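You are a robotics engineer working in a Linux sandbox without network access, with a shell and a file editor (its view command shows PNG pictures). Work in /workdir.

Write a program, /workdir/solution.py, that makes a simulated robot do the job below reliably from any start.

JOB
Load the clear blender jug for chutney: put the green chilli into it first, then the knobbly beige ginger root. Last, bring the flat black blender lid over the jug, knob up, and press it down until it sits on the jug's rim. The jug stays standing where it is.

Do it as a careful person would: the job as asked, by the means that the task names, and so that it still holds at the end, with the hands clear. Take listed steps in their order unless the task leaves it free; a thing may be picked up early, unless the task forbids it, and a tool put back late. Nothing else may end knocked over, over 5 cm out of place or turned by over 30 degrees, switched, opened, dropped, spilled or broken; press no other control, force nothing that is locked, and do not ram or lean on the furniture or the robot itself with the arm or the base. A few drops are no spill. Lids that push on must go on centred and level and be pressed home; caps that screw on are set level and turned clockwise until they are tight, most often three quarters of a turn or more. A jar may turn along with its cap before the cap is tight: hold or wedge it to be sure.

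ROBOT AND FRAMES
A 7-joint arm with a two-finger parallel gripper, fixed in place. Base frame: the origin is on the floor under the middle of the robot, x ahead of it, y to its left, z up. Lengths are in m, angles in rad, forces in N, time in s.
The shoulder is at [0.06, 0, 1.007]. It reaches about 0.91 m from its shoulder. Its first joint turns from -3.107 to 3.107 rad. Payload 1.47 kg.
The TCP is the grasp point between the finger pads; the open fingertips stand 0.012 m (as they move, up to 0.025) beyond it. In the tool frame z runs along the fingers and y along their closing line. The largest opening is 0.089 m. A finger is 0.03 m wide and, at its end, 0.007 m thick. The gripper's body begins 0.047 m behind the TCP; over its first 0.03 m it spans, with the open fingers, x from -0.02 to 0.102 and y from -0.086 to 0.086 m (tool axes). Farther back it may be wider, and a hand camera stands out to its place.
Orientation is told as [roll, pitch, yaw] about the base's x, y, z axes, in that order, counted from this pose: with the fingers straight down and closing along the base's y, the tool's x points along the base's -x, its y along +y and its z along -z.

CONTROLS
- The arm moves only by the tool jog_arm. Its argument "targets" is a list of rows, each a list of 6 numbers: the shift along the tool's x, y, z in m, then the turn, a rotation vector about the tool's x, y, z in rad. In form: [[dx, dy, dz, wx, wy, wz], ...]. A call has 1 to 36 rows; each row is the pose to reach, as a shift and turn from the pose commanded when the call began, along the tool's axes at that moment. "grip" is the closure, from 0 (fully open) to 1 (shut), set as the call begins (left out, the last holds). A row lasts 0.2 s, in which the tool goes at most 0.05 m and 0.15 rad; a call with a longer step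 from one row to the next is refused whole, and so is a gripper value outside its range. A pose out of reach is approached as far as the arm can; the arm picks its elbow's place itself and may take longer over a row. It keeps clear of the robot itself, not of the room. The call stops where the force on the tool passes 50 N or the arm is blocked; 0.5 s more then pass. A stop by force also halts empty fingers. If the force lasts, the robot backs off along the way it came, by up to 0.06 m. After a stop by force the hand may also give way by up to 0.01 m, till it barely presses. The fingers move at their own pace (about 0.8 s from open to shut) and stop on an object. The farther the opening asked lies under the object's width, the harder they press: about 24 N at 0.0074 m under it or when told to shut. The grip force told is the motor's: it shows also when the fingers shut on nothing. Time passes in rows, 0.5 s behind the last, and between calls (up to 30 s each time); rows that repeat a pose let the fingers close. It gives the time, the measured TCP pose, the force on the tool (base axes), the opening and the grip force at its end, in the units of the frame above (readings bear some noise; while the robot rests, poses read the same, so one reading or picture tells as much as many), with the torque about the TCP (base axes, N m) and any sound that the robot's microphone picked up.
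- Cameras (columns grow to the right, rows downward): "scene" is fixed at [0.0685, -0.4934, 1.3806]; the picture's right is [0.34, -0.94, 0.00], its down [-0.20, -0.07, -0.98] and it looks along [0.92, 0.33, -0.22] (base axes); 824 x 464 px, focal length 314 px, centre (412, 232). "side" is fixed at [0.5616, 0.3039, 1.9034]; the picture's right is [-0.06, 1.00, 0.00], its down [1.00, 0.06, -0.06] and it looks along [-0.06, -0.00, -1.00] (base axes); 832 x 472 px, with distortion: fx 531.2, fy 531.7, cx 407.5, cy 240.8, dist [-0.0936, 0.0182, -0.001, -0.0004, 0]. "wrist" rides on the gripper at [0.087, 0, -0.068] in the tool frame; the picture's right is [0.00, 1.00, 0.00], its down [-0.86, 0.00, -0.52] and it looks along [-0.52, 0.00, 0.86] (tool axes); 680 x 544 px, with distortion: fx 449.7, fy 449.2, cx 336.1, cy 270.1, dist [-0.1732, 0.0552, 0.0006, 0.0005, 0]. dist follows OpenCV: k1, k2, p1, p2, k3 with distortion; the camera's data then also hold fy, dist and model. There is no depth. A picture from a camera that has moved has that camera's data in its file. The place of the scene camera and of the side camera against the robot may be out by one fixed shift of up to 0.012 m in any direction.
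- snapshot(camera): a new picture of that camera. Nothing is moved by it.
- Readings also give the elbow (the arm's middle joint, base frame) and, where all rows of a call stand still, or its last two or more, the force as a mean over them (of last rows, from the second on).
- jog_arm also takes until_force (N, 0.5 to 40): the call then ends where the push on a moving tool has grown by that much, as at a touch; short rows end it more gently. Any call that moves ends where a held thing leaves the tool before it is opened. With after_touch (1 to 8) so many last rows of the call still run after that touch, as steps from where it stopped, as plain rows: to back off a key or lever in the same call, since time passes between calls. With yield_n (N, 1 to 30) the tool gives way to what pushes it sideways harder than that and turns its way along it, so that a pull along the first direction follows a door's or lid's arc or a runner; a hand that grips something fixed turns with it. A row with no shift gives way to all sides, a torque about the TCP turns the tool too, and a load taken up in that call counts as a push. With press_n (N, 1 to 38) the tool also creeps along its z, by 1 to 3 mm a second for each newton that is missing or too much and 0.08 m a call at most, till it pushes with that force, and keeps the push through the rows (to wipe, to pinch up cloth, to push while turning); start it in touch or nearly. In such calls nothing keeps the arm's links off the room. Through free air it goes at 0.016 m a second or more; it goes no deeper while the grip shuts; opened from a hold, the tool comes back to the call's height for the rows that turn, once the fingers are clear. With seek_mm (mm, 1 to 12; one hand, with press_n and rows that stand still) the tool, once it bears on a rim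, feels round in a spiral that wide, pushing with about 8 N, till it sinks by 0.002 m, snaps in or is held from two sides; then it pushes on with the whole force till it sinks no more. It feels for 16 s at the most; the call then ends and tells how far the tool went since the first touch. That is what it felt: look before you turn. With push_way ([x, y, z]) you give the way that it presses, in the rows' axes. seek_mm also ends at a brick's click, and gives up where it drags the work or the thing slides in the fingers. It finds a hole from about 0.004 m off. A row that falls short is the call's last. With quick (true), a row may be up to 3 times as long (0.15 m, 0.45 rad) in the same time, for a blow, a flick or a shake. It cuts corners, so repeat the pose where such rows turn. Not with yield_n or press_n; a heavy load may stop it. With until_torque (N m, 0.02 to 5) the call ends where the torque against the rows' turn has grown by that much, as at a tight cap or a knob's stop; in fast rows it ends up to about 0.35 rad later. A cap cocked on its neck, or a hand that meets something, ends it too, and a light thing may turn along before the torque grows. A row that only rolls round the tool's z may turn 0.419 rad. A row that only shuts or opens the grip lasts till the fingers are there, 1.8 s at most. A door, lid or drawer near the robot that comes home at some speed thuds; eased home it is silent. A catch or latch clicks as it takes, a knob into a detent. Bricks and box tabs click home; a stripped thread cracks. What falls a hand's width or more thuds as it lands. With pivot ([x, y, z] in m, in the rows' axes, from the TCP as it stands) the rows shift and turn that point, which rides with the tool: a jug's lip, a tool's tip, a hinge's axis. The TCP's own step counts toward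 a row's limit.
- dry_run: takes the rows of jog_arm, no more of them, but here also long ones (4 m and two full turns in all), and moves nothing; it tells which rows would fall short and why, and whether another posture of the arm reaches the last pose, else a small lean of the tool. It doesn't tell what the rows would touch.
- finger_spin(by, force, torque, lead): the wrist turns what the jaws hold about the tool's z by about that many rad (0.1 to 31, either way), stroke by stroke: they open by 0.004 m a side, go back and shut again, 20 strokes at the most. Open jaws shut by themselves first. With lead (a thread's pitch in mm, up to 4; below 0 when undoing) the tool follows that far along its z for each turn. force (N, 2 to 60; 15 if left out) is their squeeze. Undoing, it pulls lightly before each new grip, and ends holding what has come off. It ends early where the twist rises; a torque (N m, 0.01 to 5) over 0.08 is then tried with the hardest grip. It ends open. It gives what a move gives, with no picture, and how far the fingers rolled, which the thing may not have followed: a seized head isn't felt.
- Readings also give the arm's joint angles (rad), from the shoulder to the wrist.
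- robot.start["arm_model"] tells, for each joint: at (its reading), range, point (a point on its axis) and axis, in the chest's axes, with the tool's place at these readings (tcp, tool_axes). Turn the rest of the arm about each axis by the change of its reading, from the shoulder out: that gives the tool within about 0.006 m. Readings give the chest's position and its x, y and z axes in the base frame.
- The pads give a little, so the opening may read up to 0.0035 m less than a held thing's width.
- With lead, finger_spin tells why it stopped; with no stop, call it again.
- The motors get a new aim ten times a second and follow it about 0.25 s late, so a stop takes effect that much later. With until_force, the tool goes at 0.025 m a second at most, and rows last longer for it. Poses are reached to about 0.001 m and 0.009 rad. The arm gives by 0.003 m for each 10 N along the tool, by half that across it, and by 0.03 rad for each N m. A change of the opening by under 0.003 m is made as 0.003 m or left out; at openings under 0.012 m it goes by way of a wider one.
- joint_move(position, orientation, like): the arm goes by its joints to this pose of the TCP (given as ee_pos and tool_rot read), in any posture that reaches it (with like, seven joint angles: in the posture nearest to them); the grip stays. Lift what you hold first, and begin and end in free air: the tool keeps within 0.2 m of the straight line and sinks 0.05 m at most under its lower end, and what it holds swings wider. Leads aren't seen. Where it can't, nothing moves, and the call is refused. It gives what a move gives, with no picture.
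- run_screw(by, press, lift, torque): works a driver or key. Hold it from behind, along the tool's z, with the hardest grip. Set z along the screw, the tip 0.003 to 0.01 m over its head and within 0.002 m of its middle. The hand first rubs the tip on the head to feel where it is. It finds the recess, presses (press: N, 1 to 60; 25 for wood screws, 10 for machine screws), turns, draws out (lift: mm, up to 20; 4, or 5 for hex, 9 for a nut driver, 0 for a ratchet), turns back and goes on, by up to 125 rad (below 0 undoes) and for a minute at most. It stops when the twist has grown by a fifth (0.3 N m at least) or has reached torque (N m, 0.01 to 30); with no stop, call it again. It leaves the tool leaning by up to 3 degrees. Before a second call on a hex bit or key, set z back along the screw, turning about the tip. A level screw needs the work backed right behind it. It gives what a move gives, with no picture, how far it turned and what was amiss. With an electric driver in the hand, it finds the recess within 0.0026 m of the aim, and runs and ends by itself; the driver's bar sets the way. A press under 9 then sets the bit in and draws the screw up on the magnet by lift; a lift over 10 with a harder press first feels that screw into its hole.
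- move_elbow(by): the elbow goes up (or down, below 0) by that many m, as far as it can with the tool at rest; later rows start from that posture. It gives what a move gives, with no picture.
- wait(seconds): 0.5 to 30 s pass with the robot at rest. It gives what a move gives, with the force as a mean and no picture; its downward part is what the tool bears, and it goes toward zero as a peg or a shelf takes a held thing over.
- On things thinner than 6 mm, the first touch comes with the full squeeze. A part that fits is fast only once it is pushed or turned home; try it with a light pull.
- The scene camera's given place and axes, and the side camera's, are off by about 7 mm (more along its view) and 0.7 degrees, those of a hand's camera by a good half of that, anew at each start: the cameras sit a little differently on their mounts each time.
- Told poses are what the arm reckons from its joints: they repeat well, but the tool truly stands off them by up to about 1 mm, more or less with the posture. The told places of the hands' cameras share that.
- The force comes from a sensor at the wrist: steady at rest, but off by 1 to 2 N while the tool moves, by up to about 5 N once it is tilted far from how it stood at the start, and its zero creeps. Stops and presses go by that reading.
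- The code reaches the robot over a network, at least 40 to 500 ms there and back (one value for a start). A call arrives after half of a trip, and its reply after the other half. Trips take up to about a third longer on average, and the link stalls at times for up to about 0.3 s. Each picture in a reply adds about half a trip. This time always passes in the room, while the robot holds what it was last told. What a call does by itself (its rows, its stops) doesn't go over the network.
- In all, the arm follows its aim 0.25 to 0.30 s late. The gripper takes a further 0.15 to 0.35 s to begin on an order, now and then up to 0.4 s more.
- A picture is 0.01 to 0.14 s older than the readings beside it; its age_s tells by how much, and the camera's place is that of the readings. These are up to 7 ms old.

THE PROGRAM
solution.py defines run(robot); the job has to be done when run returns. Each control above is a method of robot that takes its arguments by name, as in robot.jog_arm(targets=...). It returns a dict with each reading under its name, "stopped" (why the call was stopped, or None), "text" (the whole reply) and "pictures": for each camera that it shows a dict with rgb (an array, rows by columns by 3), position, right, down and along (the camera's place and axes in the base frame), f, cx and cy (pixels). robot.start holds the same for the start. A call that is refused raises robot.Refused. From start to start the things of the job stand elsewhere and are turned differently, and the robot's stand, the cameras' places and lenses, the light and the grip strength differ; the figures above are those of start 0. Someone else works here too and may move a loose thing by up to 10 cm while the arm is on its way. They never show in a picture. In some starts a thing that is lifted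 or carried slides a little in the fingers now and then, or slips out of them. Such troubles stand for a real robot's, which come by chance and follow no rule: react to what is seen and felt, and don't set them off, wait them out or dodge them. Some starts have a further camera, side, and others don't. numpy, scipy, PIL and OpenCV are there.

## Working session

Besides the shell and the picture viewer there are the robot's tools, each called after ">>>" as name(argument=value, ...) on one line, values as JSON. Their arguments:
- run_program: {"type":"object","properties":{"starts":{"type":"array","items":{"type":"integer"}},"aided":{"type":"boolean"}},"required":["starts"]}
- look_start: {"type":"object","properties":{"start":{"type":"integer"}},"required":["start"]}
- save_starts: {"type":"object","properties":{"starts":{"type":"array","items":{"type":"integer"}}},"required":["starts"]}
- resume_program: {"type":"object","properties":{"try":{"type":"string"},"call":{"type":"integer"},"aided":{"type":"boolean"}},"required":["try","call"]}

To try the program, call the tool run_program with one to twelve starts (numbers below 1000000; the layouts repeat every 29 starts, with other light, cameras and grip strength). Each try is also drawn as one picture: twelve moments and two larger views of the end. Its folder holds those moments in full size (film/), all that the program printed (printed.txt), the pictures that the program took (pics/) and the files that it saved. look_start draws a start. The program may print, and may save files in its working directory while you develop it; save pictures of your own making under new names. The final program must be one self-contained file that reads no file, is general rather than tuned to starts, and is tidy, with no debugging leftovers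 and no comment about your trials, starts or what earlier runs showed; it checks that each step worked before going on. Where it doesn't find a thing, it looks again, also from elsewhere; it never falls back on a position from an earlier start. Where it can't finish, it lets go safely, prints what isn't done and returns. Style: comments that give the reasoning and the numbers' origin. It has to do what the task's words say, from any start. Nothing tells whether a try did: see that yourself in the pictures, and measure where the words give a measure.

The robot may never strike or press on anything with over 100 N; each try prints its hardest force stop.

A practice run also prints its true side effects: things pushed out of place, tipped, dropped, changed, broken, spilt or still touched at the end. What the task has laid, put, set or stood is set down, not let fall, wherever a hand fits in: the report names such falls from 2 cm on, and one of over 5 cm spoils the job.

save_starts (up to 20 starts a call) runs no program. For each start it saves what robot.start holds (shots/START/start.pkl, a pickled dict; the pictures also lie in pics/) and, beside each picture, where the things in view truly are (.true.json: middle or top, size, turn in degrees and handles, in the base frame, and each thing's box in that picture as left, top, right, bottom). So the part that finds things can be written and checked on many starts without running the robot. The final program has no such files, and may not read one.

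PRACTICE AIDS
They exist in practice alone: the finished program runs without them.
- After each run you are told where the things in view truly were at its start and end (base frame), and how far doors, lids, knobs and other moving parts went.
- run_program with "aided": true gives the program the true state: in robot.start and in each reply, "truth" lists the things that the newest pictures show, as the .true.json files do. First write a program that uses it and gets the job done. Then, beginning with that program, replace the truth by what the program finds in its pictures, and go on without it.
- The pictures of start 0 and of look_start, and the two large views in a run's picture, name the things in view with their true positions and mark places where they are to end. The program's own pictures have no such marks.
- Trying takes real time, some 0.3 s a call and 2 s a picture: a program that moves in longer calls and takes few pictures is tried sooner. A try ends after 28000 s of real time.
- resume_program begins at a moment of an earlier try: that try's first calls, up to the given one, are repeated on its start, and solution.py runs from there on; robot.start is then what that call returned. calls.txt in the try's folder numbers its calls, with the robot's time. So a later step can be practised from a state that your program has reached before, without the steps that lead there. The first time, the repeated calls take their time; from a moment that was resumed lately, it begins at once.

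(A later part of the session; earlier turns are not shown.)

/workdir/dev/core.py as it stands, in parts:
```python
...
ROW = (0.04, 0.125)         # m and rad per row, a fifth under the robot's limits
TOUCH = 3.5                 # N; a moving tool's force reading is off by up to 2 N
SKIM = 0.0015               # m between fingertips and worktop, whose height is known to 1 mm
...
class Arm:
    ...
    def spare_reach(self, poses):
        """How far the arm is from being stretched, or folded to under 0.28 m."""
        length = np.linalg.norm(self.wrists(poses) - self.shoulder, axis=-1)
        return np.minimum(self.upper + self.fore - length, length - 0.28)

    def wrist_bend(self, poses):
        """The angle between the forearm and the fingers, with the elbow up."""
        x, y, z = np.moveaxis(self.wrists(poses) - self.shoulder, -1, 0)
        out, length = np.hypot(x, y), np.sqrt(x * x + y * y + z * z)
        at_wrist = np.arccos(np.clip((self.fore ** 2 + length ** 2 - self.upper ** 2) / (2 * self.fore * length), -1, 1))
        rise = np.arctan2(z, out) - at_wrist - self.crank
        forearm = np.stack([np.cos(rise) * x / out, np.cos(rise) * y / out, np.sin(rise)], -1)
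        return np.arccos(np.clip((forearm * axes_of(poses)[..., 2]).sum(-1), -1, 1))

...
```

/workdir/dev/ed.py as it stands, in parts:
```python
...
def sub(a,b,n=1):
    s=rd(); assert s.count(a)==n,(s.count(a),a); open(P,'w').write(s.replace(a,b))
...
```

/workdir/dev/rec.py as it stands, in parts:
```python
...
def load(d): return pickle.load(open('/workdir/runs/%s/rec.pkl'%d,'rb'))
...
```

```bash
cd /workdir && sed -n 800,1260p dev/core.py
```

```text
    def nudge(self, shift):
        """Shift the commanded pose by a few mm, whatever the hand is leaning on."""
        self.note(self.robot.jog_arm(targets=self.rows(moved(self.pose, shift)[None])))

    def press_down(self, force):
        way = (axes_of(self.pose).T @ -UP).tolist()
        return self.note(self.robot.jog_arm(targets=[[0.0] * 6] * 8, press_n=force, push_way=way))

    def set_gap(self, gap):
        self.asked = float(np.clip(gap, 0, FULL_GAP))
        self.note(self.robot.jog_arm(targets=[[0.0] * 6], grip=1 - self.asked / FULL_GAP))

    def pinch(self, gap):
        """Close from this opening on until the pads press with 8 N.  The jaws' smallest step, 3 mm,
        adds 12 N at the most, so the squeeze stays under 20 N."""
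        while gap > 0.002:
            self.set_gap(gap)
            if self.reply["grip_force"] > 8:
                return
            gap -= 0.0031

    def rest(self):
        """Give fingers that have lost their load, and the load itself, a second to come to rest."""
        self.note(self.robot.wait(seconds=1.0))

    def holds(self):
        """Fingers that have lost their load go slack or shut, and no load is thinner than 6 mm."""
        return self.gap > 0.006 and self.reply["grip_force"] > 2

    def swing_to(self, pose):
        """Go to a pose by the joints, into the posture with the elbow up and the wrist unwound."""
        like = [float(self.bearing(pose)), -0.2, 0.0, 1.8, 0.0, 1.0, float(self.bearing(pose) - pose[5])]
        orientation = [float(pose[3]), float(pose[4]), float(wrap(pose[5] + np.pi))]
        try:
            self.note(self.robot.joint_move(position=pose[:3].tolist(), orientation=orientation, like=like))
        except self.robot.Refused:
            self.follow([pose])


# ==== The job ====================================================================================

class Job:
    def __init__(self, robot):
        self.robot, self.arm = robot, Arm(robot)
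        self.mount = np.zeros(6)
        self.top = self.grey = None     # the worktop's height and colour
        self.views = []                 # the survey's pictures
        self.jug = self.handle = None   # the jug's foot, and the direction of its handle
        self.jug_match = JUG_MATCH      # the match that bears out the jug's place in the next view
        self.edge = None                # the worktop's front edge
        self.tall = cKDTree(np.zeros((0, 3)))   # points of the tall things on the worktop
        self.places = {}                # where the loose things were last seen
        self.low_things = []            # their outlines, wherever they hid the worktop in a picture
        self.load = None                # spheres of the held thing, in the tool frame
        self.load_name = None
        self.lid_in_hand = None         # the held lid's foot and normal, in the tool frame
        self.taken_at = None            # the pose in which it was taken, the one before, the opening

    # ---- Moving clear of things -----------------------------------------------------------------

    def spheres(self, poses, gap):
        """The hand, its load and the wrist joint at these poses: middles and radii."""
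        poses = np.atleast_2d(poses)
        body = hand_spheres(gap) if self.load is None else np.vstack([hand_spheres(gap), self.load])
        middles = poses[:, None, :3] + body[:, :3] @ axes_of(poses).transpose(0, 2, 1)
        return np.concatenate([middles, self.arm.wrists(poses)[:, None]], 1), np.r_[body[:, 3], 0.07]

    def from_jug(self, points, hollow=False):
        """How far points are from the jug and its handle.  A hollow jug may be reached into."""
        local = points - self.jug
        out = np.hypot(local[..., 0], local[..., 1]) - np.interp(local[..., 2], *JUG_WALL)
        out = abs(out + 0.002) - 0.002 if hollow else out
        clear = beside_and_over(out, local[..., 2] - JUG_HEIGHT)
        for point in handle_line(self.jug, self.handle, 14):
            clear = np.minimum(clear, np.linalg.norm(points - point, axis=-1) - HANDLE_TUBE - 0.002)
        return clear

    def from_things(self, points, hollow=False, lid=True):
        """How far points are from the jug and the lid."""
        clear = self.from_jug(points, hollow)
        if lid and "lid" in self.places:
            local = points - self.places["lid"]
            out = np.hypot(local[..., 0], local[..., 1]) - LID_RADIUS
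            clear = np.minimum(clear, beside_and_over(out, local[..., 2] - LID_HEIGHT))
        return clear

    def room(self, poses, gap, hollow=False, lid=True):
        """Per pose, the hand's clearance from the jug and the lid."""
        points, radii = self.spheres(poses, gap)
        if self.jug is None:
            return points[..., 2].min(1) - (self.top + JUG_HEIGHT)
        return (self.from_things(points, hollow, lid) - radii).min(1)

    def intrusion(self, poses, gap, obstacles, margin):
        """Per pose, how far the hand comes within the margin of a tree of obstacle points."""
        points, radii = self.spheres(poses, gap)
        depths = [margin + r - obstacles.query(points[:, radii == r], distance_upper_bound=margin + r)[0].min(1)
                  for r in np.unique(radii)]
        return np.maximum(np.max(depths, axis=0), 0)

    def map_round(self, place, views):
        """Map the worktop between a place and the jug, from the survey and views from above it."""
        self.edge, tall = map_worktop([*self.views, *views], self.top, (place + self.jug) / 2, self.arm.shoulder,
                                      self.low_things)
        self.tall = cKDTree(tall[self.from_jug(tall) > 0.03])     # the jug is known better

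    def from_tall(self, places):
        """How far places on the worktop are from the tall things, at the height of the hand's body."""
        return self.tall.query(at_height(places[..., :2], self.top + 0.09))[0]

    def crowding(self, places):
        """How ill a food lies there for being picked up: 1 for each 0.02 m that an open, upright hand
        lacks from the jug, the lid, the tall things, the worktop's edge or the end of the arm's reach."""
        lacks = [0.17 - np.linalg.norm((places - self.jug)[..., :2], axis=-1), 0.11 - self.from_tall(places),
                 0.07 - inset(self.edge, places), self.arm.distance(places) - 0.74]
        if "lid" in self.places:
            lacks.append(0.14 - np.linalg.norm((places - self.places["lid"])[..., :2], axis=-1))
        return np.maximum(lacks, 0).sum(0) / 0.02

    def raised(self, pose, height):
        """The pose raised until all of the hand and its load is so high over the worktop."""
        points, radii = self.spheres(pose, self.arm.gap)
        return moved(pose, UP * max(self.top + height - (points[0, :, 2] - radii).min(), 0))

    def lifted(self, pose):
        """The pose raised to pass over the jug, and drawn in as far as the arm's reach asks."""
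        pose = self.raised(pose, JUG_HEIGHT + 0.04)
        while self.arm.spare_reach(pose) < 0.006 and self.arm.distance(pose) > 0.55:
            pose = moved(pose, -0.005 * compass(self.arm.bearing(pose)))
        return pose

    def clearances(self, way):
        """The least clearance along a way from the jug and the lid, and from other tall things; zero
        if it leaves the arm's reach.  Its ends may lie close to something: what counts there is only
        that it gets clear as it goes, by 1 mm in 10."""
        poses = np.vstack([way[0], steps(way, 0.012, 0.06)])
        if self.arm.spare_reach(poses[1:]).min() < min(0.003, self.arm.spare_reach(way[0]) - 0.001):
            return np.zeros(2)
        gap = self.arm.gap
        clear = np.array([self.room(poses, gap), 0.02 - self.intrusion(poses, gap, self.tall, 0.02)])
        gone = np.r_[0, np.linalg.norm(np.diff(poses[:, :3], axis=0), axis=1).cumsum()]
        enough = np.minimum(clear[:, :1] + 0.1 * gone, clear[:, -1:] + 0.1 * (gone[-1] - gone)) - 0.002
        return np.minimum(np.where(clear < enough, clear, np.inf).min(1), MARGINS)

    def ways(self, start, goal):
        """Ways between two poses, simple ones first, then detours at random for cramped places."""
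        back, ahead = backed(start, 0.08), backed(goal, 0.08)
        yield from ([goal], [self.lifted(start), goal], [self.lifted(goal), goal],
                    [self.lifted(start), self.lifted(goal), goal],
                    [back, self.lifted(back), goal], [self.lifted(start), self.lifted(ahead), ahead, goal],
                    [back, self.lifted(back), self.lifted(ahead), ahead, goal])
        random = np.random.default_rng(0)

        def detour(pose):
            """From a low pose a little aside, then up, leaning so that the arm reaches there."""
            if pose[2] > self.top + JUG_HEIGHT:
                return []
            aside = pose + random.uniform([-0.06, -0.06, 0, 0, 0, -0.3], [0.06, 0.06, 0.1, 0, 0.3, 0.3])
            lean, heading = random.uniform([-0.2, 0], [0.9, 1])
            return [aside, self.lifted(np.r_[aside[:3], 0, lean, start[5] + heading * (goal[5] - start[5])])]

        for _ in range(60):
            yield [*detour(start), *detour(goal)[::-1], goal]

    def route(self, start, goal):
        """The simplest way that keeps the margins; failing that the best one, or None if that comes
        within 5 mm of the jug."""
        rated = []
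        for way in self.ways(start, goal):
            clear = self.clearances([start, *way])
            if (clear >= MARGINS).all():
                return way
            if clear[0] > 0.005:
                rated.append((clear.sum(), way))
        return max(rated, key=lambda option: option[0])[1] if rated else None

    def hazard(self, way):
        """A measure of the harm if the load fell on this way: over the worktop's edge, where the
        arm can't reach it, or onto the lid.  Things bounce by about a quarter of their fall."""
        poses = steps(way, *ROW)
        margin = inset(self.edge, poses)
        if "lid" in self.places:
            margin = np.minimum(margin, np.linalg.norm(poses[:, :2] - self.places["lid"][:2], axis=1) - 0.03)
        bounce = 0.01 + 0.22 * (poses[:, 2] - self.top)
        # The first term makes every row high up count a little, wherever it is.
        return (6 * bounce ** 2 + np.exp(-0.5 * (np.maximum(margin, 0) / bounce) ** 2)).sum()

    def low_route(self, goal):
        """A way for the load that stays just over the utensils till it is beside the jug, and rises
        where a fall would do the least harm.  None if no such way beats rising on the spot."""
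        arm = self.arm
        start = self.raised(arm.pose, UTENSIL + 0.022)
        rise = UP * (self.raised(start, JUG_HEIGHT + 0.04)[2] - start[2])
        begin, ways = (np.linalg.norm(start[:2] - self.jug[:2]), direction(self.jug, start), start[5]), []
        for out, swing, heading in itertools.product((0.13, 0.16, 0.19, 0.22), np.linspace(-1.6, 1.6, 17),
                                                     (start[5], goal[5])):
            # The low part curves round the jug.
            low = [np.r_[(self.jug + r * compass(a))[:2], start[2:5], h]
                   for r, a, h in np.linspace(begin, (out, begin[1] + swing, heading), 4)]
            ways.append([arm.pose, *low, moved(low[-1], rise)])
        hazards = np.array([self.hazard([*way, goal]) for way in ways])
        for k in np.argsort(hazards)[:(hazards < self.hazard([arm.pose, moved(start, rise), goal])).sum()]:
            rest = (self.clearances(ways[k]) >= MARGINS).all() and self.route(ways[k][-1], goal)
            if rest and arm.can_follow(ways[k][1:] + rest):
                return ways[k][1:] + rest
        return None

    def go(self, goal):
        """Move to a pose clear of things, and make sure that a load has come along."""
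        arm = self.arm
        carrying_up = self.load is not None and arm.pose[2] < self.top + JUG_HEIGHT < goal[2]
        way = (carrying_up and self.low_route(goal)) or self.route(arm.pose, goal)
        if way is None:
            raise Setback("there is no clear way for the hand")
        arm.follow(way)
        self.check_hold()

    def check_hold(self):
        if self.load is None:
            return
        if self.arm.reply["grip_force"] < 5:        # a tapered thing has slid toward its thin end
            self.arm.pinch(self.arm.asked - 0.0031)
        if not self.arm.holds():
            raise Setback("the %s slipped out of the fingers" % self.load_name)

    # ---- Looking --------------------------------------------------------------------------------

    def snap(self, hide_load=True):
        arm = self.arm
        view = View(self.robot.snapshot(camera="wrist")["pictures"]["wrist"], arm.pose, arm.gap, self.mount)
        if self.load is not None and hide_load:
            skin = np.vstack([self.load[:, :3] + way * self.load[:, 3:] for way in (*np.eye(3), *-np.eye(3))])
            view.hide(arm.pose[:3] + skin @ axes_of(arm.pose).T)
        return view

    def clear_sight(self):
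        """Open empty fingers out of the picture's middle.  They need free air for that."""
        if self.load is None and self.arm.asked < FULL_GAP:
            self.arm.set_gap(FULL_GAP)

    def look_at(self, point, back=0.0, aside=0.0, height=EYE):
        """A view of a point from so high over the worktop, and as nearly so far toward the robot
        and to the left as the arm reaches.  The point is put a little above the picture's middle,
        where the fingers don't cover it."""
        bearing = self.arm.bearing(point)
        ahead, left = compass(bearing), compass(bearing + np.pi / 2)
        for short in back + np.array(sorted(np.arange(-0.2, 0.4, 0.02), key=abs)):
            eye = np.r_[point[:2], self.top + height] - short * ahead + aside * left
            pose = np.r_[eye, 0, CAMERA_TILT + np.arctan2(short, eye[2] - point[2]) - 0.06, bearing]
            pose = moved(pose, -axes_of(pose) @ CAMERA)
            if self.arm.spare_reach(pose) > 0.015:
                break
        self.go(pose)
        self.clear_sight()
        # Move by move the elbow drifts sideways, till the first joint meets its limit.
        if self.load is None and abs(self.arm.reply["joint angles"][2]) > 0.4:
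            self.arm.swing_to(pose)
        return self.snap()

    def look_round(self, point):
        """Views of a point from above and from two sides, for what one view leaves open."""
        return [self.look_at(point, back, aside, 0.46) for back, aside in ((0, 0), (0.08, 0.1), (0.08, -0.1))]

    def sweep(self, bearings, lean=0.62):
        """Pictures along an arc at the height at which the hand starts; from there each takes in
        0.8 by 0.6 m of a worktop, the outer half of the arm's reach."""
        views = []
        for bearing in bearings:
            self.arm.swing_to(self.arm.around(bearing, 0.48, self.arm.shoulder[2] + 0.22, lean))
            views.append(self.snap())
        return views

    def survey(self, shift):
        """Calibrate the camera and find the jug, the lid and the foods; shift turns all bearings."""
        arm, low = self.arm, self.arm.shoulder[2] + 0.135
        arm.set_gap(FULL_GAP)
        # The worktop runs along the robot's front and left side.
        views = self.sweep(np.array([1.65, 1.25, 0.8, 0.35, -0.1]) + shift)
        # Views from three other sides tell a turn of the camera's mount from a shift.
        for pose in (arm.around(0.3 + shift, 0.52, low, 0.1, -1.5), arm.around(0.6 + shift, 0.38, low, 0.9),
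                     arm.around(0.95 + shift, 0.5, low, 0.1, 1.5)):
            arm.follow([pose])
            views.append(self.snap())
        self.mount, self.top = calibrate(views)
        for view in views:
            view.remount(self.mount)
        self.views, self.grey = views, worktop_colour(views)
        for name in ("jug", "lid", *FOODS):
            place = self.spot(name, views)
            if place is not None:
                self.places[name] = place
        if "jug" in self.places:
            self.jug = self.places.pop("jug")
            self.handle = handle_direction(views, self.jug)
        else:
            self.find_jug()

    def get_ready(self):
        """Survey, and do it over if that fails."""
        for shift in (0, 0.2, -0.2):
            try:
                return self.survey(shift)
            except Setback as setback:
                print(setback)
        raise GiveUp("the worktop couldn't be surveyed")

    def spot(self, name, views):
        """Where these views show the thing on the worktop, or None."""
        if name in FOODS:
            food = find_food(views, name, self.grey, self.top)
            self.low_things += [food.outline] if food else []
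            return food and food.middle
        eyes = np.array([view.at[:2] for view in views])
        middle, half = np.r_[(eyes.min(0) + eyes.max(0)) / 2, self.top], np.ptp(eyes, axis=0).max() / 2 + 0.3
        if name == "jug":
            return ring_search(views, JUG_RINGS, middle, half)
        foot = find_lid(views, middle, half)
        self.low_things += [] if foot is None else [lid_outline(foot)]
        return foot

    def search(self, name):
        """Look for a lost thing, first along the worktop, then all round and farther out."""
        print("looking for the", name)
        self.arm.follow([self.lifted(self.arm.pose)])
        self.clear_sight()
        # The pictures of one sweep overlap by about half.
        for bearings, lean in (((-0.2, 0.2, 0.6, 1.0, 1.4, 1.8), 0.62), (np.linspace(2.0, -1.2, 9), 0.8)):
            place = self.spot(name, self.sweep(bearings, lean))
            if place is not None:
                return place
        raise GiveUp("the %s is nowhere to be seen" % name)

    def find_jug(self):
        """Find the jug and its handle anew, from three sides."""
        near, self.jug = self.jug, None
        for _ in range(2):
            near = self.search("jug") if near is None else near
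            views = self.look_round(near)
            near = ring_search(views, JUG_RINGS, near, 0.2)
            if near is not None:
                self.jug, self.handle = near, handle_direction(views, near)
                return
        raise Setback("the jug doesn't show from close by")

    def check_jug(self, view):
        """Whether the view bears out the jug's place.  If not, the hand goes to look at the jug."""
        view = view.without(np.any([food_mask(view, name, self.grey) for name in FOODS], axis=0))
        foot, match, share = ring_refine([view], JUG_RINGS, self.jug)
        enough, self.jug_match = self.jug_match, JUG_MATCH
        # Under a quarter of the rings says nothing either way; 4 mm is the lid's play.
        if share >= 0.25 and match > enough:
            return True
        foot = ring_search([view], JUG_RINGS, self.jug, 0.15)
        if share < 0.25 if foot is None else np.linalg.norm(foot - self.jug) < 0.004:
            return True
        print("the jug may have been moved")
        before, self.jug = self.jug, self.jug if foot is None else foot
        self.arm.follow([self.lifted(self.arm.pose)])
        self.find_jug()
        if np.linalg.norm(self.jug - before) < 0.003:
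            self.jug_match = 0.6 * match    # it hasn't, so that view just shows it poorly
        return False

    def follow_lid(self, view):
        """Note the lid's place anew if the view shows it, as someone may have moved it by 0.1 m."""
        if "lid" in self.places:
            foot = find_lid([view], np.r_[self.places["lid"][:2], self.top], 0.11)
            # Without its knob in sight, an arc of the lid's edge may be taken for another.
            if foot is not None and view.sees(view.project(foot + LID_HEIGHT * UP)):
                self.places["lid"] = foot
                self.low_things.append(lid_outline(foot))

    # ---- The foods ------------------------------------------------------------------------------

    def vantage(self, place, used):
        """A new place for the camera over a food: right above it, or as far off as it takes to see
        past the jug's wall and handle, which lean over a food at its foot."""
        spots = at_height(plan_grid(place, 0.05, 0.0125), self.top + 0.015).reshape(-1, 3)
        eyes = at_height(plan_grid(place, 0.2, 0.025), self.top + EYE).reshape(-1, 3)
        sights = np.linspace(spots[:, None], eyes, 40)[:22]             # as high as the jug is
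        hidden = (self.from_jug(sights) < 0).any(0).mean(0)
        too_far = np.maximum(self.arm.distance(eyes) - max(self.arm.distance(place), 0.7), 0)
        # A tenth of the place hidden is as bad as a view from 0.14 m aside, or 0.02 m out of reach.
        costs = hidden + 0.7 * np.linalg.norm((eyes - place)[:, :2], axis=1) + 5 * too_far
        for eye in used:
            costs += np.linalg.norm(eyes - eye, axis=1) < 0.06
        return eyes[costs.argmin()]

    def locate_food(self, name):
        """The food as a view from above shows it."""
        place = self.places.pop(name, None)
        for _ in range(3):
            place, used = self.search(name) if place is None else place, []
            for _ in range(4):
                eye, bearing = self.vantage(place, used), self.arm.bearing(place)
                view = self.look_at(place, back=(place - eye) @ compass(bearing),
                                    aside=(eye - place) @ compass(bearing + np.pi / 2))
                if not self.check_jug(view):
                    continue
                # Here a part of it will do, as a hint where to look next.
                food = find_food([view], name, self.grey, self.top, place, least=0.003)
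                if food is None:
                    break
                aimed_at, place = np.linalg.norm((food.middle - place)[:2]) < 0.03, food.middle
                if aimed_at and food.whole and food.likeness() > 0.1:
                    self.places[name] = place
                    self.low_things.append(food.outline)
                    self.follow_lid(view)
                    self.map_round(place, [view])
                    return food
                used += [eye] * int(aimed_at)
            place = None
        raise GiveUp("the %s doesn't show whole from above" % name)

    def plan_grasps(self, food, low, tried):
        """Grasps with their costs.  Upright ones hold best; the hand leans only to reach far out or
        to keep clear of things."""
        arm, thick, cramped = self.arm, FOODS[food.name]["thick"], self.crowding(food.middle) > 1
        widely = cramped or bool(tried)
        # Beyond the wider range of leans, the camera or the wrist would meet the worktop.
        leans = np.linspace(-0.6, 1.05, 12) if widely else np.linspace(-0.45, 0.9, 10)
        rolls, options = np.linspace(-0.2, 0.2, 5), []
        for (cost, middle, angle, width), slack in itertools.product(grips_on(food, widely), (0.02, 0.008)):
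            gap = min(width + slack, FULL_GAP)
            headings = [arm.heading_at(middle, angle + flip) for flip in (0, np.pi)]
            poses = np.array([np.r_[middle, angles] for angles in itertools.product(rolls, leans, headings)])
            poses, bite = lowered(poses, gap, width, food.middle[2] - thick / 2)
            # A grip near one end, or with one finger raised, won't carry; the ginger may even shoot out.
            makeshift = cramped & ((np.linalg.norm(middle - food.middle) > 0.025) | (abs(poses[:, 3]) > 0.05))
            # The costs are weighed so that 1 is as bad as a grip 0.02 m off the food's middle.
            costs = (cost + 0.7 * (slack < 0.01) + 4 * poses[:, 4] ** 2 + 10 * abs(poses[:, 3])
                     + DETOUR * makeshift * (food.name == "ginger"))
            for plan, blame in tried:
                if isinstance(plan, Grasp):
                    costs += blame * (0.5 + (abs(poses[:, 4:] - plan.pose[4:]) < [0.2, 0.6]).all(1))
            costs += np.where(bite > 0.002, self.strain([poses, backed(poses)], gap), np.inf)
            usable = np.flatnonzero(np.isfinite(costs))
            # A utensil that only the closed fingers meet would be picked up along with the food.
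            in_ways = np.maximum(*(self.intrusion(poses[usable], g, low, 0.001) for g in (gap, width)))
            for k, in_way in zip(usable, in_ways):
                # A raised finger would pass over the utensil that it is to nudge aside.
                if in_way < 0.001 or slack < 0.01 and abs(poses[k, 3]) < 0.05:
                    grasp = Grasp(poses[k], gap, width, in_way, makeshift[k])
                    options.append((costs[k] + min(in_way / 0.001, 3), grasp))
        return options

    def strain(self, stages, gap):
        """What it costs to turn the wrist far, to stretch the arm and to come close to things, for
        plans that each pass through one pose of every stage; infinite for those that can't be done."""
        arm = self.arm
        turn = abs(stages[0][:, 5] - [arm.bearing(pose) for pose in stages[0]])
        reach = np.min([arm.spare_reach(poses) for poses in stages], axis=0)
        room, crowded = np.full(len(turn), np.inf), np.zeros(len(turn))
        # The last joint turns by 3.1 rad either way; poses are reached to about 2 mm.
        usable = (turn < 2.9) & (reach > 0.004)
        for poses in stages:
            room[usable] = np.minimum(room[usable], self.room(poses[usable], gap))
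            usable &= room > 0.004
            crowded[usable] = np.maximum(crowded[usable], self.intrusion(poses[usable], gap, self.tall, 0.01))
            usable &= crowded < 0.01
```

```bash
cd /workdir && sed -n 1260,1760p dev/core.py
```

```text
            usable &= crowded < 0.01
        costs = (0.2 * turn + 3 * np.maximum(turn - 2.3, 0) + np.maximum(0.02 - reach, 0) / 0.01
                 + (np.maximum(0.02 - room, 0) + crowded) / 0.005)
        return np.where(usable, costs, np.inf)

    def slides(self, food, low, lengths):
        """The shifts that take the food to a better place without running it into the jug or the lid
        or near the edge: (the cost of that place and of utensils in the way, shift)."""
        now, outline = self.crowding(food.middle), food.outline[::5]
        for angle, length in itertools.product(np.linspace(0, 2 * np.pi, 24, endpoint=False), lengths):
            shifts = np.linspace(0, length, 9)[:, None] * compass(angle)
            crowding, swept = self.crowding(food.middle + shifts), outline + shifts[:, None]
            clear = np.minimum(self.from_things(swept), inset(self.edge, swept) - 0.02).min(1)
            # It has to gain 0.014 m of room, and may lose 0.01 m on the way.
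            better = crowding[-1] < now - 0.7 and crowding.max() < now + 0.5
            if better and clear.min() > min(clear[0], 0.005) - 0.002:
                yield crowding[-1] + 3 * (low.query(swept[1:])[0] < 0.003).any(1).mean(), shifts[-1]

    def plan_pushes(self, food, low, tried):
        """Pushes with their costs.  Shut fingers fit where open ones don't, and a food goes straight
        ahead of them the better, the nearer to its middle they meet it."""
        headings = self.arm.bearing(food.middle) + np.linspace(-2.8, 2.8, 15)
        angles = np.array(list(itertools.product(np.linspace(-0.4, 0.4, 5), np.linspace(-0.5, 0.75, 6), headings)))
        tilts, plans = 3 * angles[:, 1] ** 2 + 6 * angles[:, 0] ** 2, []
        for (cost, shift), lane in itertools.product(self.slides(food, low, (0.045, 0.09)), (0, 0.012, -0.012)):
            way = shift / np.linalg.norm(shift)
            poses, overhang = behind_food(food, angles, way, lane)
            behind = (food.middle - poses[:, :3]) @ way
            costs = DETOUR + cost + tilts + abs(lane) / 0.015 + abs(behind) / 0.04 + overhang / 0.005
            for plan, blame in tried:
                if isinstance(plan, Push):
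                    costs += blame * (0.5 + (np.linalg.norm((poses - plan.pose)[:, :2], axis=1) < 0.015))
            # The fingers go 0.01 m before the food starts to move.
            plans += [(costs[k], Push(poses[k], 0.0, shift + 0.01 * way)) for k in np.flatnonzero(behind > 0)]
        plans.sort(key=lambda plan: plan[0])
        options = []
        # Clearances take long to work out, so that is done in batches, the cheapest pushes first.
        for start in range(0, len(plans), 500):
            least, pushes = zip(*plans[start:start + 500])
            poses, shifts = np.array([p.pose for p in pushes]), np.array([p.shift for p in pushes])
            stages = [poses, moved(poses, shifts), moved(poses, shifts / 2), backed(poses)]
            costs = least + self.strain(stages, 0.0)
            usable = np.flatnonzero(np.isfinite(costs))
            usable = usable[self.intrusion(poses[usable], 0.0, low, 0.002) == 0]
            options += [(costs[k], pushes[k]) for k in usable]
            if len(options) > 25 and min(option[0] for option in options) < least[-1]:
                break                           # the rest can't be cheaper
        return options

    def choose(self, options, above):
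        """Of (cost, plan) pairs, the cheapest plan whose pose, its first item, and the pose above that
        the arm finds it can follow to."""
        for _, plan in sorted(options, key=lambda option: option[0])[:25]:
            way = self.route(self.arm.pose, above(plan[0]))
            if way is not None and self.arm.can_follow([*way, plan[0]]):
                return plan
        raise Setback("no pose for the hand is both clear and within reach")

    def take_food(self, name, tried):
        """Pick the food up, rather in another way than those tried in vain: (plan, its blame)."""
        arm = self.arm
        food, lid = self.locate_food(name), self.places.get("lid")
        # A finger and its play take up 0.02 m.
        if lid is not None and np.linalg.norm((food.outline - lid)[:, :2], axis=1).min() < LID_RADIUS + 0.02:
            self.shift_lid(food.middle)
            raise Setback("the lid lay too close to the " + name)
        low = cKDTree(low_clutter(food, self.grey, self.top))
        options = self.plan_grasps(food, low, tried)
        if all(cost > DETOUR or grasp.makeshift for cost, grasp in options):
            # Unseen worktop is mapped as something tall, so more views may show more room.
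            self.map_round(food.middle, [food.view, *self.look_round(food.middle)])
            options = self.plan_grasps(food, low, tried) + self.plan_pushes(food, low, tried)
        plan = self.choose(options, backed)
        arm.set_gap(plan.gap)
        self.go(backed(plan.pose))
        arm.settle(backed(plan.pose))
        tried.append((plan, 0.5))               # the food may just show poorly from here
        if coverage(self.snap(), food, self.grey) < 0.75:
            raise Setback("the %s isn't where it was" % name)
        tried[-1] = (plan, 2.0)
        if isinstance(plan, Push):
            self.push_clear(food, plan)
            raise Setback("the %s lay too cramped to be taken at once" % name)
        self.straddle(food, plan)
        self.close_on(food, plan, low)
        tried[-1] = (plan, 0.5)                 # a slip from here on says little against the pose
        # The load is modelled as spheres 6 mm inside its outline, which reach 3 mm beyond it.
        rim = food.outline[::max(len(food.outline) // 40, 1)]
        rim = rim + (food.middle - rim) * (0.006 / np.linalg.norm(food.middle - rim, axis=1, keepdims=True))
        self.load = np.c_[(rim - arm.pose[:3]) @ axes_of(arm.pose), np.full(len(rim), 0.009)]
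        self.load_name, self.taken_at = name, (arm.pose, backed(plan.pose), plan.gap)
        del self.places[name]
        arm.follow([backed(plan.pose)])
        self.check_hold()

    def push_clear(self, food, push):
        """Bring the shut fingers down behind the food and push it, till they meet anything heavy."""
        arm = self.arm
        arm.feel(push.pose)
        if arm.pose[2] < push.pose[2] + 0.0025:
            arm.feel(moved(push.pose, push.shift), step=0.004)
            self.places[food.name] = food.middle + 0.8 * np.r_[(arm.pose - push.pose)[:2], 0]
            arm.follow([moved(arm.pose, 0.3 * (push.pose - arm.pose)[:3] + 0.003 * UP)])
        arm.follow([backed(arm.pose)])

    def straddle(self, food, grasp):
        """Bring the open fingers down on both sides of the food."""
        arm = self.arm
        if grasp.in_way > 0.001:
            # Narrow fingers go down to just over the food and spread, which nudges the utensil aside.
            arm.set_gap(grasp.width - 0.006)
            arm.feel(moved(grasp.pose, UP * (FOODS[food.name]["thick"] + 0.003)))
            arm.set_gap(grasp.gap + 2 * (grasp.in_way + 0.012))
            arm.set_gap(grasp.gap)
        arm.feel(grasp.pose)
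        if arm.pose[2] > grasp.pose[2] + 0.0025 or coverage(self.snap(), food, self.grey) < 0.6:
            arm.follow([backed(grasp.pose)])
            raise Setback("the fingers didn't come down on both sides of the " + food.name)

    def close_on(self, food, grasp, low):
        """Shut the fingers on the food, and open them again unless the hold is fit to carry it."""
        arm = self.arm
        # A makeshift grip is a light one, as a hard one might shoot the food at the jug.
        if FOODS[food.name]["tender"] or grasp.makeshift:
            arm.pinch(grasp.width - 0.003)
        else:
            arm.set_gap(0)
        # The pads give by up to 3.5 mm; a much narrower gap means that the food has swung round.
        if grasp.makeshift or not (arm.holds() and -0.012 < arm.gap - grasp.width < 0.008):
            self.draw_clear(food, grasp, low)
            arm.set_gap(grasp.gap)
            arm.follow([backed(arm.pose)])
            raise Setback("the %s has to be taken anew, by a better hold" % food.name)

    def draw_clear(self, food, grasp, low):
        """Draw what lies between the fingers 0.05 m toward the open, if it doesn't lie there already.
        The best way is along the closing line, as even a loose food is pushed along that."""
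        arm, across = self.arm, compass(self.arm.pose[5] + np.pi / 2)
        # Fingers that have shut to less than the planned width have come down on the worktop.
        rise = UP * (0.002 + max(tip_reach(arm.gap) - tip_reach(grasp.width), 0))
        for _, shift in sorted(self.slides(food, low, [0.05]), key=lambda s: s[0] - abs(s[1] @ across) / 0.05):
            poses = np.array([moved(arm.pose, rise + share * shift) for share in (0.5, 1)])
            if np.isfinite(self.strain([poses, backed(poses)], grasp.gap)).all():
                arm.nudge(rise)
                arm.feel(poses[-1], step=0.005)
                return

    def plan_drops(self, name, gap):
        """Poses for letting the food go, and heights to come from, with their costs.  The knuckles are
        wider than the jug, so only the fingertips go in: as deep as leaves them 7 mm of room when open."""
        bearing, options = self.arm.bearing(self.jug), []
        taken_lean, slope = self.taken_at[0][4], FOODS[name]["slope"]
        for turn, more, sign in itertools.product(np.linspace(-2.8, 2.8, 9), (0, 0.15, 0.3, 0.6, 0.9), (1, -1)):
            # Beyond these leans the camera or the wrist would be lowest.
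            lean = np.clip(taken_lean + sign * (slope + more), -0.35, 1.2)
            if abs(lean - taken_lean) < 0.9 * slope:
                continue
            pose = np.r_[0, 0, 0, 0, lean, bearing + turn]
            load = self.load[:, :3] @ axes_of(pose).T
            middle = np.array(cv2.minEnclosingCircle((load[:, :2] * 1000).astype(np.float32))[0]) / 1000
            pose[:3] = self.jug + np.r_[-middle, JUG_HEIGHT + 0.015 - (load[:, 2] - self.load[:, 3]).min()]
            hover = self.lifted(pose)[2] - 0.02
            poses = np.array([moved(pose, UP * (z - pose[2])) for z in np.arange(hover, pose[2] - 0.12, -0.003)])
            fits = (self.room(poses, gap, hollow=True) > 0.007) & (self.arm.spare_reach(poses) > 0.006)
            depth = np.argmin(np.r_[fits, False])
            if depth:
                # The cost is the food's height, plus a few mm for poses that strain the wrist.
                height = poses[depth - 1, 2] + load[:, 2].mean()
                cost = height + 0.008 * abs(turn) + 0.03 * max(lean - 0.9, 0) + 0.03 * max(more - 0.3, 0)
                options.append((cost, (poses[depth - 1], hover)))
        return options

    def drop_food(self, name):
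        """Carry the held food to the jug, lower it in and let it go."""
        arm = self.arm
        for _ in range(3):
            gap = min(arm.gap + 0.016, FULL_GAP)        # 8 mm a side frees a knob or a bend
            options = self.plan_drops(name, gap)
            hovers = {id(pose): hover for _, (pose, hover) in options}

            def above(pose):
                return moved(pose, UP * (hovers[id(pose)] - pose[2]))

            pose, _ = self.choose(options, above)
            self.go(above(pose))
            arm.settle(above(pose))
            if self.check_jug(self.snap()):
                break
        else:
            raise Setback("the jug doesn't stay in one place")
        blocked = arm.feel(pose, step=0.004)
        self.check_hold()
        middle = arm.pose[:3] + axes_of(arm.pose) @ self.load[:, :3].mean(0)
        if blocked and middle[2] > self.top + JUG_HEIGHT:
            arm.follow([above(pose)])
            raise Setback("the %s caught on the jug's rim" % name)
        arm.set_gap(gap)
        self.load = None
        arm.follow([above(pose)])
        arm.set_gap(FULL_GAP)                   # here, a food that hung in the fingers still falls in

    def in_jug(self, name):
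        """Whether the food lies in the jug."""
        views = [self.look_at(self.jug, height=0.44)]
        if not self.check_jug(views[0]):
            views = [self.look_at(self.jug, height=0.44)]
        foot, match, _ = ring_refine(views, JUG_RINGS, self.jug)
        self.jug = foot if match > 0.4 else self.jug
        grid = plan_grid(self.jug, 0.15, 0.002)
        out = np.linalg.norm(grid - self.jug[:2], axis=-1)

        def share(height, where):
            """How much of the food's area all views show on this level."""
            points = at_height(grid, self.top + height)
            shown = [view.read(food_mask(view, name, self.grey), view.project(points)) for view in views]
            return (np.all(shown, axis=0) & where).sum() * 0.002 ** 2 / FOODS[name]["area"]

        # Down the axis, on the level of the jug's floor, neither reflections in the wall nor food
        # lying outside against the foot show within 0.04 m of the middle.
        if share(0.055, out < 0.04) > 0.15:
            return True
        # It may stand against the wall: then three views meet on it inside, and not on the worktop.
        views = self.look_round(self.jug)
        inside = max(share(height, out < np.interp(height, *JUG_WALL)) for height in np.arange(0.04, 0.18, 0.01))
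        return inside > max(share(FOODS[name]["thick"] / 2, out > JUG_WALL[1][0]), 0.08)

    def put_in(self, name):
        """Take the food to the jug until a picture shows it inside."""
        tried, carried = [], False
        for _ in range(ATTEMPTS):
            try:
                if carried and self.near_jug(name) and self.in_jug(name):
                    self.places.pop(name, None)
                    print("the %s is in the jug" % name)
                    return
                carried = False
                self.take_food(name, tried)
                carried = True
                self.drop_food(name)
            except Setback as setback:
                print(setback)
                self.let_go()
        raise GiveUp("the %s couldn't be put into the jug" % name)

    # ---- The lid --------------------------------------------------------------------------------

    def locate_lid(self):
        """The foot and the normal of the lid on the worktop."""
        place = self.places.pop("lid", None)
        for _ in range(5):
            place = self.search("lid") if place is None else place
            view = self.look_at(place)
            if not self.check_jug(view):
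                continue
            near, place = place, find_lid([view], np.r_[place[:2], self.top], 0.2)
            if place is None or np.linalg.norm((place - near)[:2]) > 0.05:
                continue
            # The plug's ring matches by about 0.6 where it shows, and by less than 0 where not.
            if ring_match([view], LID_PLUG_RING, place)[0][0] > 0.3:
                raise GiveUp("the lid lies upside down")
            normal = UP
            # A lid that lies high, or matches worse than a level one, may lean on a utensil.
            if place[2] > self.top + 0.001 or ring_refine([view], LID_RINGS, place)[1] < 0.6:
                foot, tilted, _ = fit_lid([view, *self.look_round(place)], place, UP, 0.015, 0.2)
                if foot[2] > self.top + 0.002:
                    place, normal = foot, tilted
            self.places["lid"] = place
            self.low_things.append(lid_outline(place))
            self.map_round(place, [view])
            return place, normal
        raise GiveUp("the lid doesn't show from above")

    def knob_pose(self, foot, normal, lean, heading):
        """The pose whose pads pinch the knob's middle, their lower corners skimming the lid."""
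        pose = np.r_[foot, 0, lean, heading]
        pad = np.array([-min(0.025 * lean, 0.007), 0, tip_reach(KNOB)])
        rise = LID_SHOULDER + SKIM + (0.015 + pad[0]) * np.sin(lean)
        return tipped(moved(pose, UP * rise - axes_of(pose) @ pad), foot, normal)

    def take_lid(self, foot, normal):
        """Pick the lid up by its knob."""
        arm, gap, options = self.arm, KNOB + 0.018, []
        over_jug = self.jug + UP * (JUG_HEIGHT + 0.04)

        def above(pose):
            return moved(pose, 0.05 * normal)

        # The lid is carried level, so the lean it is taken with has to reach over the jug as well.
        for lean, turn in itertools.product((0.1, 0.2, 0.3, 0.4, 0.5), np.linspace(-1.2, 1.2, 7)):
            pose = self.knob_pose(foot, normal, lean, arm.bearing(foot) + turn)
            poses = np.array([pose, above(pose), self.knob_pose(over_jug, UP, lean, arm.bearing(self.jug))])
            room, reach = self.room(poses[:2], gap, lid=False).min(), arm.spare_reach(poses).min()
            if room > 0.004 and reach > 0.006:
                # As with the foods: upright is best, and the last 0.03 m of room or reach cost extra.
                cost = 3 * lean + 0.3 * abs(turn) + max(0.025 - room, 0) / 0.006 + max(0.03 - reach, 0) / 0.02
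                options.append((cost + self.intrusion(pose, gap, self.tall, 0.01)[0] / 0.005, (pose,)))
        pose, = self.choose(options, above)
        arm.set_gap(gap)
        self.go(above(pose))
        seen, match, _ = ring_refine([self.snap()], LID_RINGS, foot, normal)
        if match < 0.35:
            raise Setback("the lid isn't where it was")
        pose = moved(pose, seen - foot)
        arm.follow([moved(pose, 0.018 * normal)])
        arm.settle(moved(pose, 0.018 * normal))
        arm.feel(pose, step=0.002)
        if arm.misses(pose, 0.003):
            arm.follow([above(pose)])
            raise Setback("the fingers didn't come down beside the lid's knob")
        arm.set_gap(0)
        self.taken_at = arm.pose, above(pose), gap
        # The pads give by up to 3.5 mm.
        if abs(arm.gap - KNOB) > 0.007:
            arm.set_gap(gap)
            arm.follow([above(pose)])
            raise Setback("the fingers didn't close on the lid's knob")
        del self.places["lid"]
        self.hold_lid((seen - arm.pose[:3]) @ axes_of(arm.pose), normal @ axes_of(arm.pose))
        self.see_held_lid()
        arm.follow([moved(arm.pose, 0.05 * UP)])
        self.check_hold()

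    def shift_lid(self, point):
        """Set the lid down 0.04 m aside, away from a point but well on the worktop."""
        foot, normal = self.locate_lid()
        for turn in (0, 0.5, -0.5, 1, -1, 1.5, -1.5):
            shift = 0.04 * compass(direction(point, foot) + turn)
            if inset(self.edge, foot + shift) > 0.06 and self.from_jug(foot + shift) > LID_RADIUS + 0.02:
                self.take_lid(foot, normal)
                pose, above, gap = self.taken_at
                self.taken_at = moved(pose, shift), moved(above, shift), gap
                self.let_go()
                return

    def hold_lid(self, foot, normal):
        """Note how the lid sits in the hand, and fill it with two rings of spheres."""
        self.lid_in_hand, self.load_name = (foot, normal), "lid"
        edge = circles(foot[None], normal[None], LID_RADIUS - 0.011, 0.011, 36)[0]
        self.load = np.c_[np.vstack([edge, (edge + foot + 0.011 * normal) / 2]), np.full(72, 0.012)]

    def see_held_lid(self):
        """Measure how the lid sits in the fingers now."""
        view, tool, (foot, normal) = self.snap(hide_load=False), axes_of(self.arm.pose), self.lid_in_hand
        foot, normal, match = fit_lid([view], self.arm.pose[:3] + tool @ foot, tool @ normal, 0.008, 0.12)
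        if match < 0.35:
            raise Setback("the lid doesn't show in the fingers as it should")
        # The tilt is only seen to 0.03 rad; a smaller change is none.
        tilted = np.linalg.norm(normal @ tool - self.lid_in_hand[1]) > 0.045
        self.hold_lid((foot - self.arm.pose[:3]) @ tool, normal @ tool if tilted else self.lid_in_hand[1])

    def lid_pose(self, foot):
        """The pose that holds the lid level with its foot at this place."""
        held, normal = self.lid_in_hand
        # The worktop's normal in the tool frame is (sin lean, sin roll cos lean, -cos roll cos lean).
        pose = np.r_[foot, np.arctan2(normal[1], -normal[2]), np.arcsin(normal[0]), self.arm.bearing(self.jug)]
        return moved(pose, -axes_of(pose) @ held)

    def seat_lid(self):
        """Lower the held lid onto the jug, press it home and let it go."""
        arm = self.arm
        for _ in range(4):
            rim = self.jug + UP * JUG_HEIGHT
            # No halt on the way: a lid that falls when it is half over the rim turns over.
            self.go(self.lid_pose(rim + 0.006 * UP))
            self.see_held_lid()
            over, home = self.lid_pose(rim + 0.006 * UP), self.lid_pose(rim - LID_PLUG * UP)
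            arm.settle(over)
            touched = arm.feel(moved(home, -0.008 * UP), step=0.002)
            self.check_hold()
            # A plug that lands on the rim stops 12 mm high; half of that tells the two apart.
            if touched and arm.pose[2] < home[2] + LID_PLUG / 2:
                arm.press_down(PRESS)
                arm.set_gap(KNOB + 0.018)
                self.load, self.places["lid"] = None, rim - LID_PLUG * UP
                arm.follow([self.lifted(moved(arm.pose, 0.04 * UP))])
                return
            print("the lid's plug didn't go in")
            arm.follow([self.lid_pose(rim + 0.02 * UP)])
            # The lid hides what is right under it, so the jug is looked at from 0.11 m short of it.
            self.go(self.lid_pose(rim + 0.035 * UP - 0.11 * compass(arm.bearing(rim))))
            self.check_jug(self.snap())
            self.see_held_lid()
        raise Setback("the lid doesn't go in")

    def lid_on_jug(self):
        """The lid's foot and normal if it lies on top of the jug, else None."""
        home = self.jug + UP * (JUG_HEIGHT - LID_PLUG)
        views = self.look_round(home)
        # It may be seated, lie flat on the rim, or tip toward the jug's middle with its plug half in.
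        rises, tilts = np.array([(0, 0), (0.013, 0), (0.008, 0.1), (0.009, 0.2), (0.011, 0.3)]).T[..., None, None]
        shifts = np.mgrid[-16:17, -16:17, 0:1].reshape(3, -1).T * 0.004
        inward = -shifts / (np.linalg.norm(shifts, axis=1, keepdims=True) + 1e-9)
        feet = (home + shifts + rises * UP).reshape(-1, 3)
        normals = (np.cos(tilts) * UP + np.sin(tilts) * inward).reshape(-1, 3)
        total, seen = ring_match(views, LID_RINGS, feet, normals, blur=2)
        best = np.argmax(total / (seen + 0.1))
        foot, normal, match = fit_lid(views, feet[best], normals[best], 0.012, 0.1)
        # The open jug's rim passes for the lid's edge too, but 17 mm too low and without a knob.
        if match < 0.5 or foot[2] < home[2] - 0.006:
            return None
        self.places["lid"] = foot
        return foot, normal

    def is_seated(self, foot, normal):
        """With one side of its plug on the rim, the lid lies 8 mm high and 0.1 rad askew or more."""
        return foot[2] < self.top + JUG_HEIGHT - LID_PLUG + 0.004 and tilt_of(normal) < 0.065

    def press_knob(self, foot):
        """Press a lid that lies on the jug home, with shut fingertips on the middle of its knob."""
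        arm = self.arm
        pose = np.r_[foot + UP * LID_HEIGHT, 0, 0.1, arm.bearing(foot)]
        pose = moved(pose, -axes_of(pose) @ [0, 0, tip_reach(0)])
        arm.set_gap(0)
        self.go(moved(pose, 0.02 * UP))
        touched = arm.feel(moved(pose, -0.012 * UP), step=0.002)
        if touched:
            arm.press_down(PRESS)
        arm.follow([self.lifted(moved(pose, 0.04 * UP))])
        if not touched:
            raise Setback("the fingers didn't meet the lid's knob")

    def close_jug(self):
        """Put the lid on until it has been pressed home and pictures show it seated."""
        carried = pressed = False
        for _ in range(ATTEMPTS):
            try:
                lid = self.lid_on_jug() if carried and self.near_jug("lid") else None
                seated = lid is not None and self.is_seated(*lid)
                if seated and pressed:
                    print("the lid sits on the jug's rim")
                    return
                carried, pressed = lid is not None, False
                if seated:                      # it slipped out right over the jug
                    self.press_knob(lid[0])
                else:
                    self.take_lid(*(lid or self.locate_lid()))
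                    carried = True
                    self.seat_lid()
                pressed = True
            except Setback as setback:
                print(setback)
                self.let_go()
        raise GiveUp("the lid couldn't be seated on the jug")

    # ---- Mending --------------------------------------------------------------------------------

    def let_go(self):
        """Set a load down where it was taken from, or note where it fell."""
        arm = self.arm
        arm.rest()
        if self.load is None:
            return
        pose, above, gap = self.taken_at
        try:
            if arm.holds():
                self.go(above)
                arm.feel(moved(pose, -0.004 * UP))
                arm.set_gap(gap)
                arm.follow([above])
        except Setback as setback:
            print(setback)
            arm.rest()
        if arm.holds():
            raise GiveUp("the %s can't be put back" % self.load_name)
        self.load, self.places[self.load_name] = None, np.r_[arm.pose[:2], self.top]
        arm.set_gap(gap)                        # or the robot would stop the next move for the loss, too

    def withdraw(self):
        """Leave off: set a load down, open the hand and raise it over everything."""
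        arm = self.arm
        try:
            try:
                self.let_go()
            except GiveUp:                      # it can't go back, so it goes onto what is under it
                arm.feel(moved(arm.pose, UP * (self.top - arm.pose[2])))
                arm.set_gap(arm.gap + 0.016)
                self.load = None
            if self.top is not None:
                self.go(self.lifted(arm.pose))
                self.clear_sight()
        except (Setback, self.robot.Refused) as trouble:
            print(trouble)

    def near_jug(self, name):
        """Whether the thing left the fingers near enough to the jug to have landed in it or on it."""
        return name not in self.places or np.linalg.norm((self.places[name] - self.jug)[:2]) < 0.15


def run(robot):
    job = Job(robot)
    todo = ["put the chilli into the jug", "put the ginger into the jug", "press the lid onto the jug"]
    try:
        job.get_ready()
        for name in FOODS:
            job.put_in(name)
            todo.pop(0)
        job.close_jug()
        print("done: the chilli and the ginger are in the jug and its lid is on")
    except Exception as trouble:                # whatever it is, the hand must not stay on a thing
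        job.withdraw()
        print("stopped, because %s; not done: %s" % (trouble, ", ".join(todo)))
```

```bash
cd /workdir/dev && cat ed.py && cat > e13.py <<'EOF'
from ed import *
sub('''        at_wrist = np.arccos(np.clip((self.fore ** 2 + length ** 2 - self.upper ** 2) / (2 * self.fore * length), -1, 1))
        rise = np.arctan2(z, out) - at_wrist - self.crank
''','''        cosine = (self.fore ** 2 + length ** 2 - self.upper ** 2) / (2 * self.fore * length)
        rise = np.arctan2(z, out) - np.arccos(np.clip(cosine, -1, 1)) - self.crank
''')
sub('''        """The angle between the forearm and the fingers, with the elbow up."""
''','''        """The angle between the forearm and the fingers, with the elbow up.  Near zero, two joints
        line up and have to spin against each other, and the hand may sway."""
''')
sub('''        """What it costs to turn the wrist far, to stretch the arm and to come close to things, for
        plans that each pass through one pose of every stage; infinite for those that can't be done."""
''','''        """What it costs to turn the wrist far, to stretch it or the arm and to come close to things, for
        plans that each pass through one pose of every stage; infinite for those that can't be done."""
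''')
sub('''        reach = np.min([arm.spare_reach(poses) for poses in stages], axis=0)
''','''        reach = np.min([arm.spare_reach(poses) for poses in stages], axis=0)
        bend = np.min([arm.wrist_bend(poses) for poses in stages], axis=0)
''')
sub('''                 + (np.maximum(0.02 - room, 0) + crowded) / 0.005)
''','''                 + np.maximum(BEND - bend, 0) / 0.2 + (np.maximum(0.02 - room, 0) + crowded) / 0.005)
''')
sub('''                # The cost is the food's height, plus a few mm for poses that strain the wrist.
                height = poses[depth - 1, 2] + load[:, 2].mean()
                cost = height + 0.008 * abs(turn) + 0.03 * max(lean - 0.9, 0) + 0.03 * max(more - 0.3, 0)
''','''                # The cost is the food's height, plus a few mm for poses that strain the wrist, and
                # up to 0.1 m for those that straighten it, as the fingers have no room to sway here.
                height = poses[depth - 1, 2] + load[:, 2].mean()
                cost = (height + 0.008 * abs(turn) + 0.03 * max(lean - 0.9, 0) + 0.03 * max(more - 0.3, 0)
                        + 0.2 * max(BEND - self.arm.wrist_bend(poses[:depth]).min(), 0))
''')
sub('''TOUCH = 3.5 ''','''BEND = 0.5                  # rad; the wrist is best kept so far from straight, which is reckoned to 0.2
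TOUCH = 3.5 ''')
EOF
python e13.py && awk 'length>115' core.py; cat wrap.py | head -80; ls /workdir/runs | tail -20
```

```text
"""tiny edit helper: replace a def/method by name or exact text"""
import re
P='/workdir/dev/core.py'
def rd(): return open(P).read()
def sub(a,b,n=1):
    s=rd(); assert s.count(a)==n,(s.count(a),a); open(P,'w').write(s.replace(a,b))
def fn(name,new):
    s=rd(); m=list(re.finditer(r'^( *)def %s\('%name,s,re.M)); m=[x for x in m if len(x.group(1))<=4]; assert len(m)==1,(name,len(m)); m=m[0]
    ind=len(m.group(1)); lines=s[m.start():].split('\n'); k=1
    while k<len(lines) and (not lines[k].strip() or len(lines[k])-len(lines[k].lstrip())>ind): k+=1
    while not lines[k-1].strip(): k-=1
    rest=lines[k:]
    if not new.strip():
        while rest and not rest[0].strip(): rest.pop(0)
        open(P,'w').write(s[:m.start()]+'\n'.join(rest)); return
    open(P,'w').write(s[:m.start()]+new.strip('\n')+'\n'+'\n'.join(rest))


# ---- development wrapper
import pickle as _pk, traceback as _tb, builtins as _bi
_run = run
class _Rec:
    def __init__(s, r):
        s.r = r; s.start = r.start; s.Refused = r.Refused; s.log = []; s.truth = {}; s.n = 0; s.t = 0
        s.see(r.start)
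    def see(s, rep):
        s.t = rep.get('time', s.t)
        for t in rep.get('truth') or []:
            if t['name'] in ('chilli', 'ginger root', 'blender lid', 'blender jug'):
                s.truth[t['name']] = t
    def __getattr__(s, name):
        def call(**kw):
            s.n += 1
            try: rep = getattr(s.r, name)(**kw)
            except s.r.Refused as e:
                s.log.append((name, kw, str(e))); s.f.write('%d %s REFUSED %s\n' % (s.n, name, e)); raise
            s.log.append((name, kw, rep)); s.see(rep)
            k = {a: (len(b) if a == 'targets' else b) for a, b in kw.items() if a not in ('like', 'push_way', 'camera', 'position', 'orientation')}
            tr = ' '.join('%s%s/%s/%s' % (t['name'].split()[-1][:3] if t['name'] != 'ginger root' else 'gin', t['centre'], t['yaw'], t['tilt']) for t in rep.get('truth') or [] if t['name'] in s.truth) if name == 'snapshot' else ''
            txt = '' if name == 'snapshot' else rep['text'][:200] if name == 'dry_run' else '%s %s %s F%s gap %s q%s %s %s' % (rep['time'], rep['ee_pos'], rep['tool_rot'], rep['force'], rep['finger_gap'], [round(x, 1) for x in rep['joint angles']], (rep['stopped'] or '')[:110], rep.get('heard', ''))
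            s.f.write(('%d %s %s %s %s' % (s.n, name[:4], k or '', txt, tr)).replace(', ', ',') + '\n'); s.f.flush()
            return rep
        return call
def run(robot):
    global print
    rec = _Rec(robot); rec.f = open('log.txt', 'w')
    def print(*a):
        rec.f.write('>>> ' + ' '.join(map(str, a)) + '\n')
        if str(a[0]).startswith(('done', 'stopped')): _bi.print(*a)
    try: _run(rec)
    except Exception:
        rec.f.write(_tb.format_exc()); raise
    finally:
        rec.f.close(); _pk.dump(dict(start=robot.start, log=rec.log), open('rec.pkl', 'wb'))
045_start107
046_start75
046_start78
046_start83
047_start61
047_start65
047_start82
048_start71
048_start73
048_start86
049_start71
049_start86
050_start100
050_start103
050_start106
050_start107
050_start109
050_start73
051_start109
x008_start2
```

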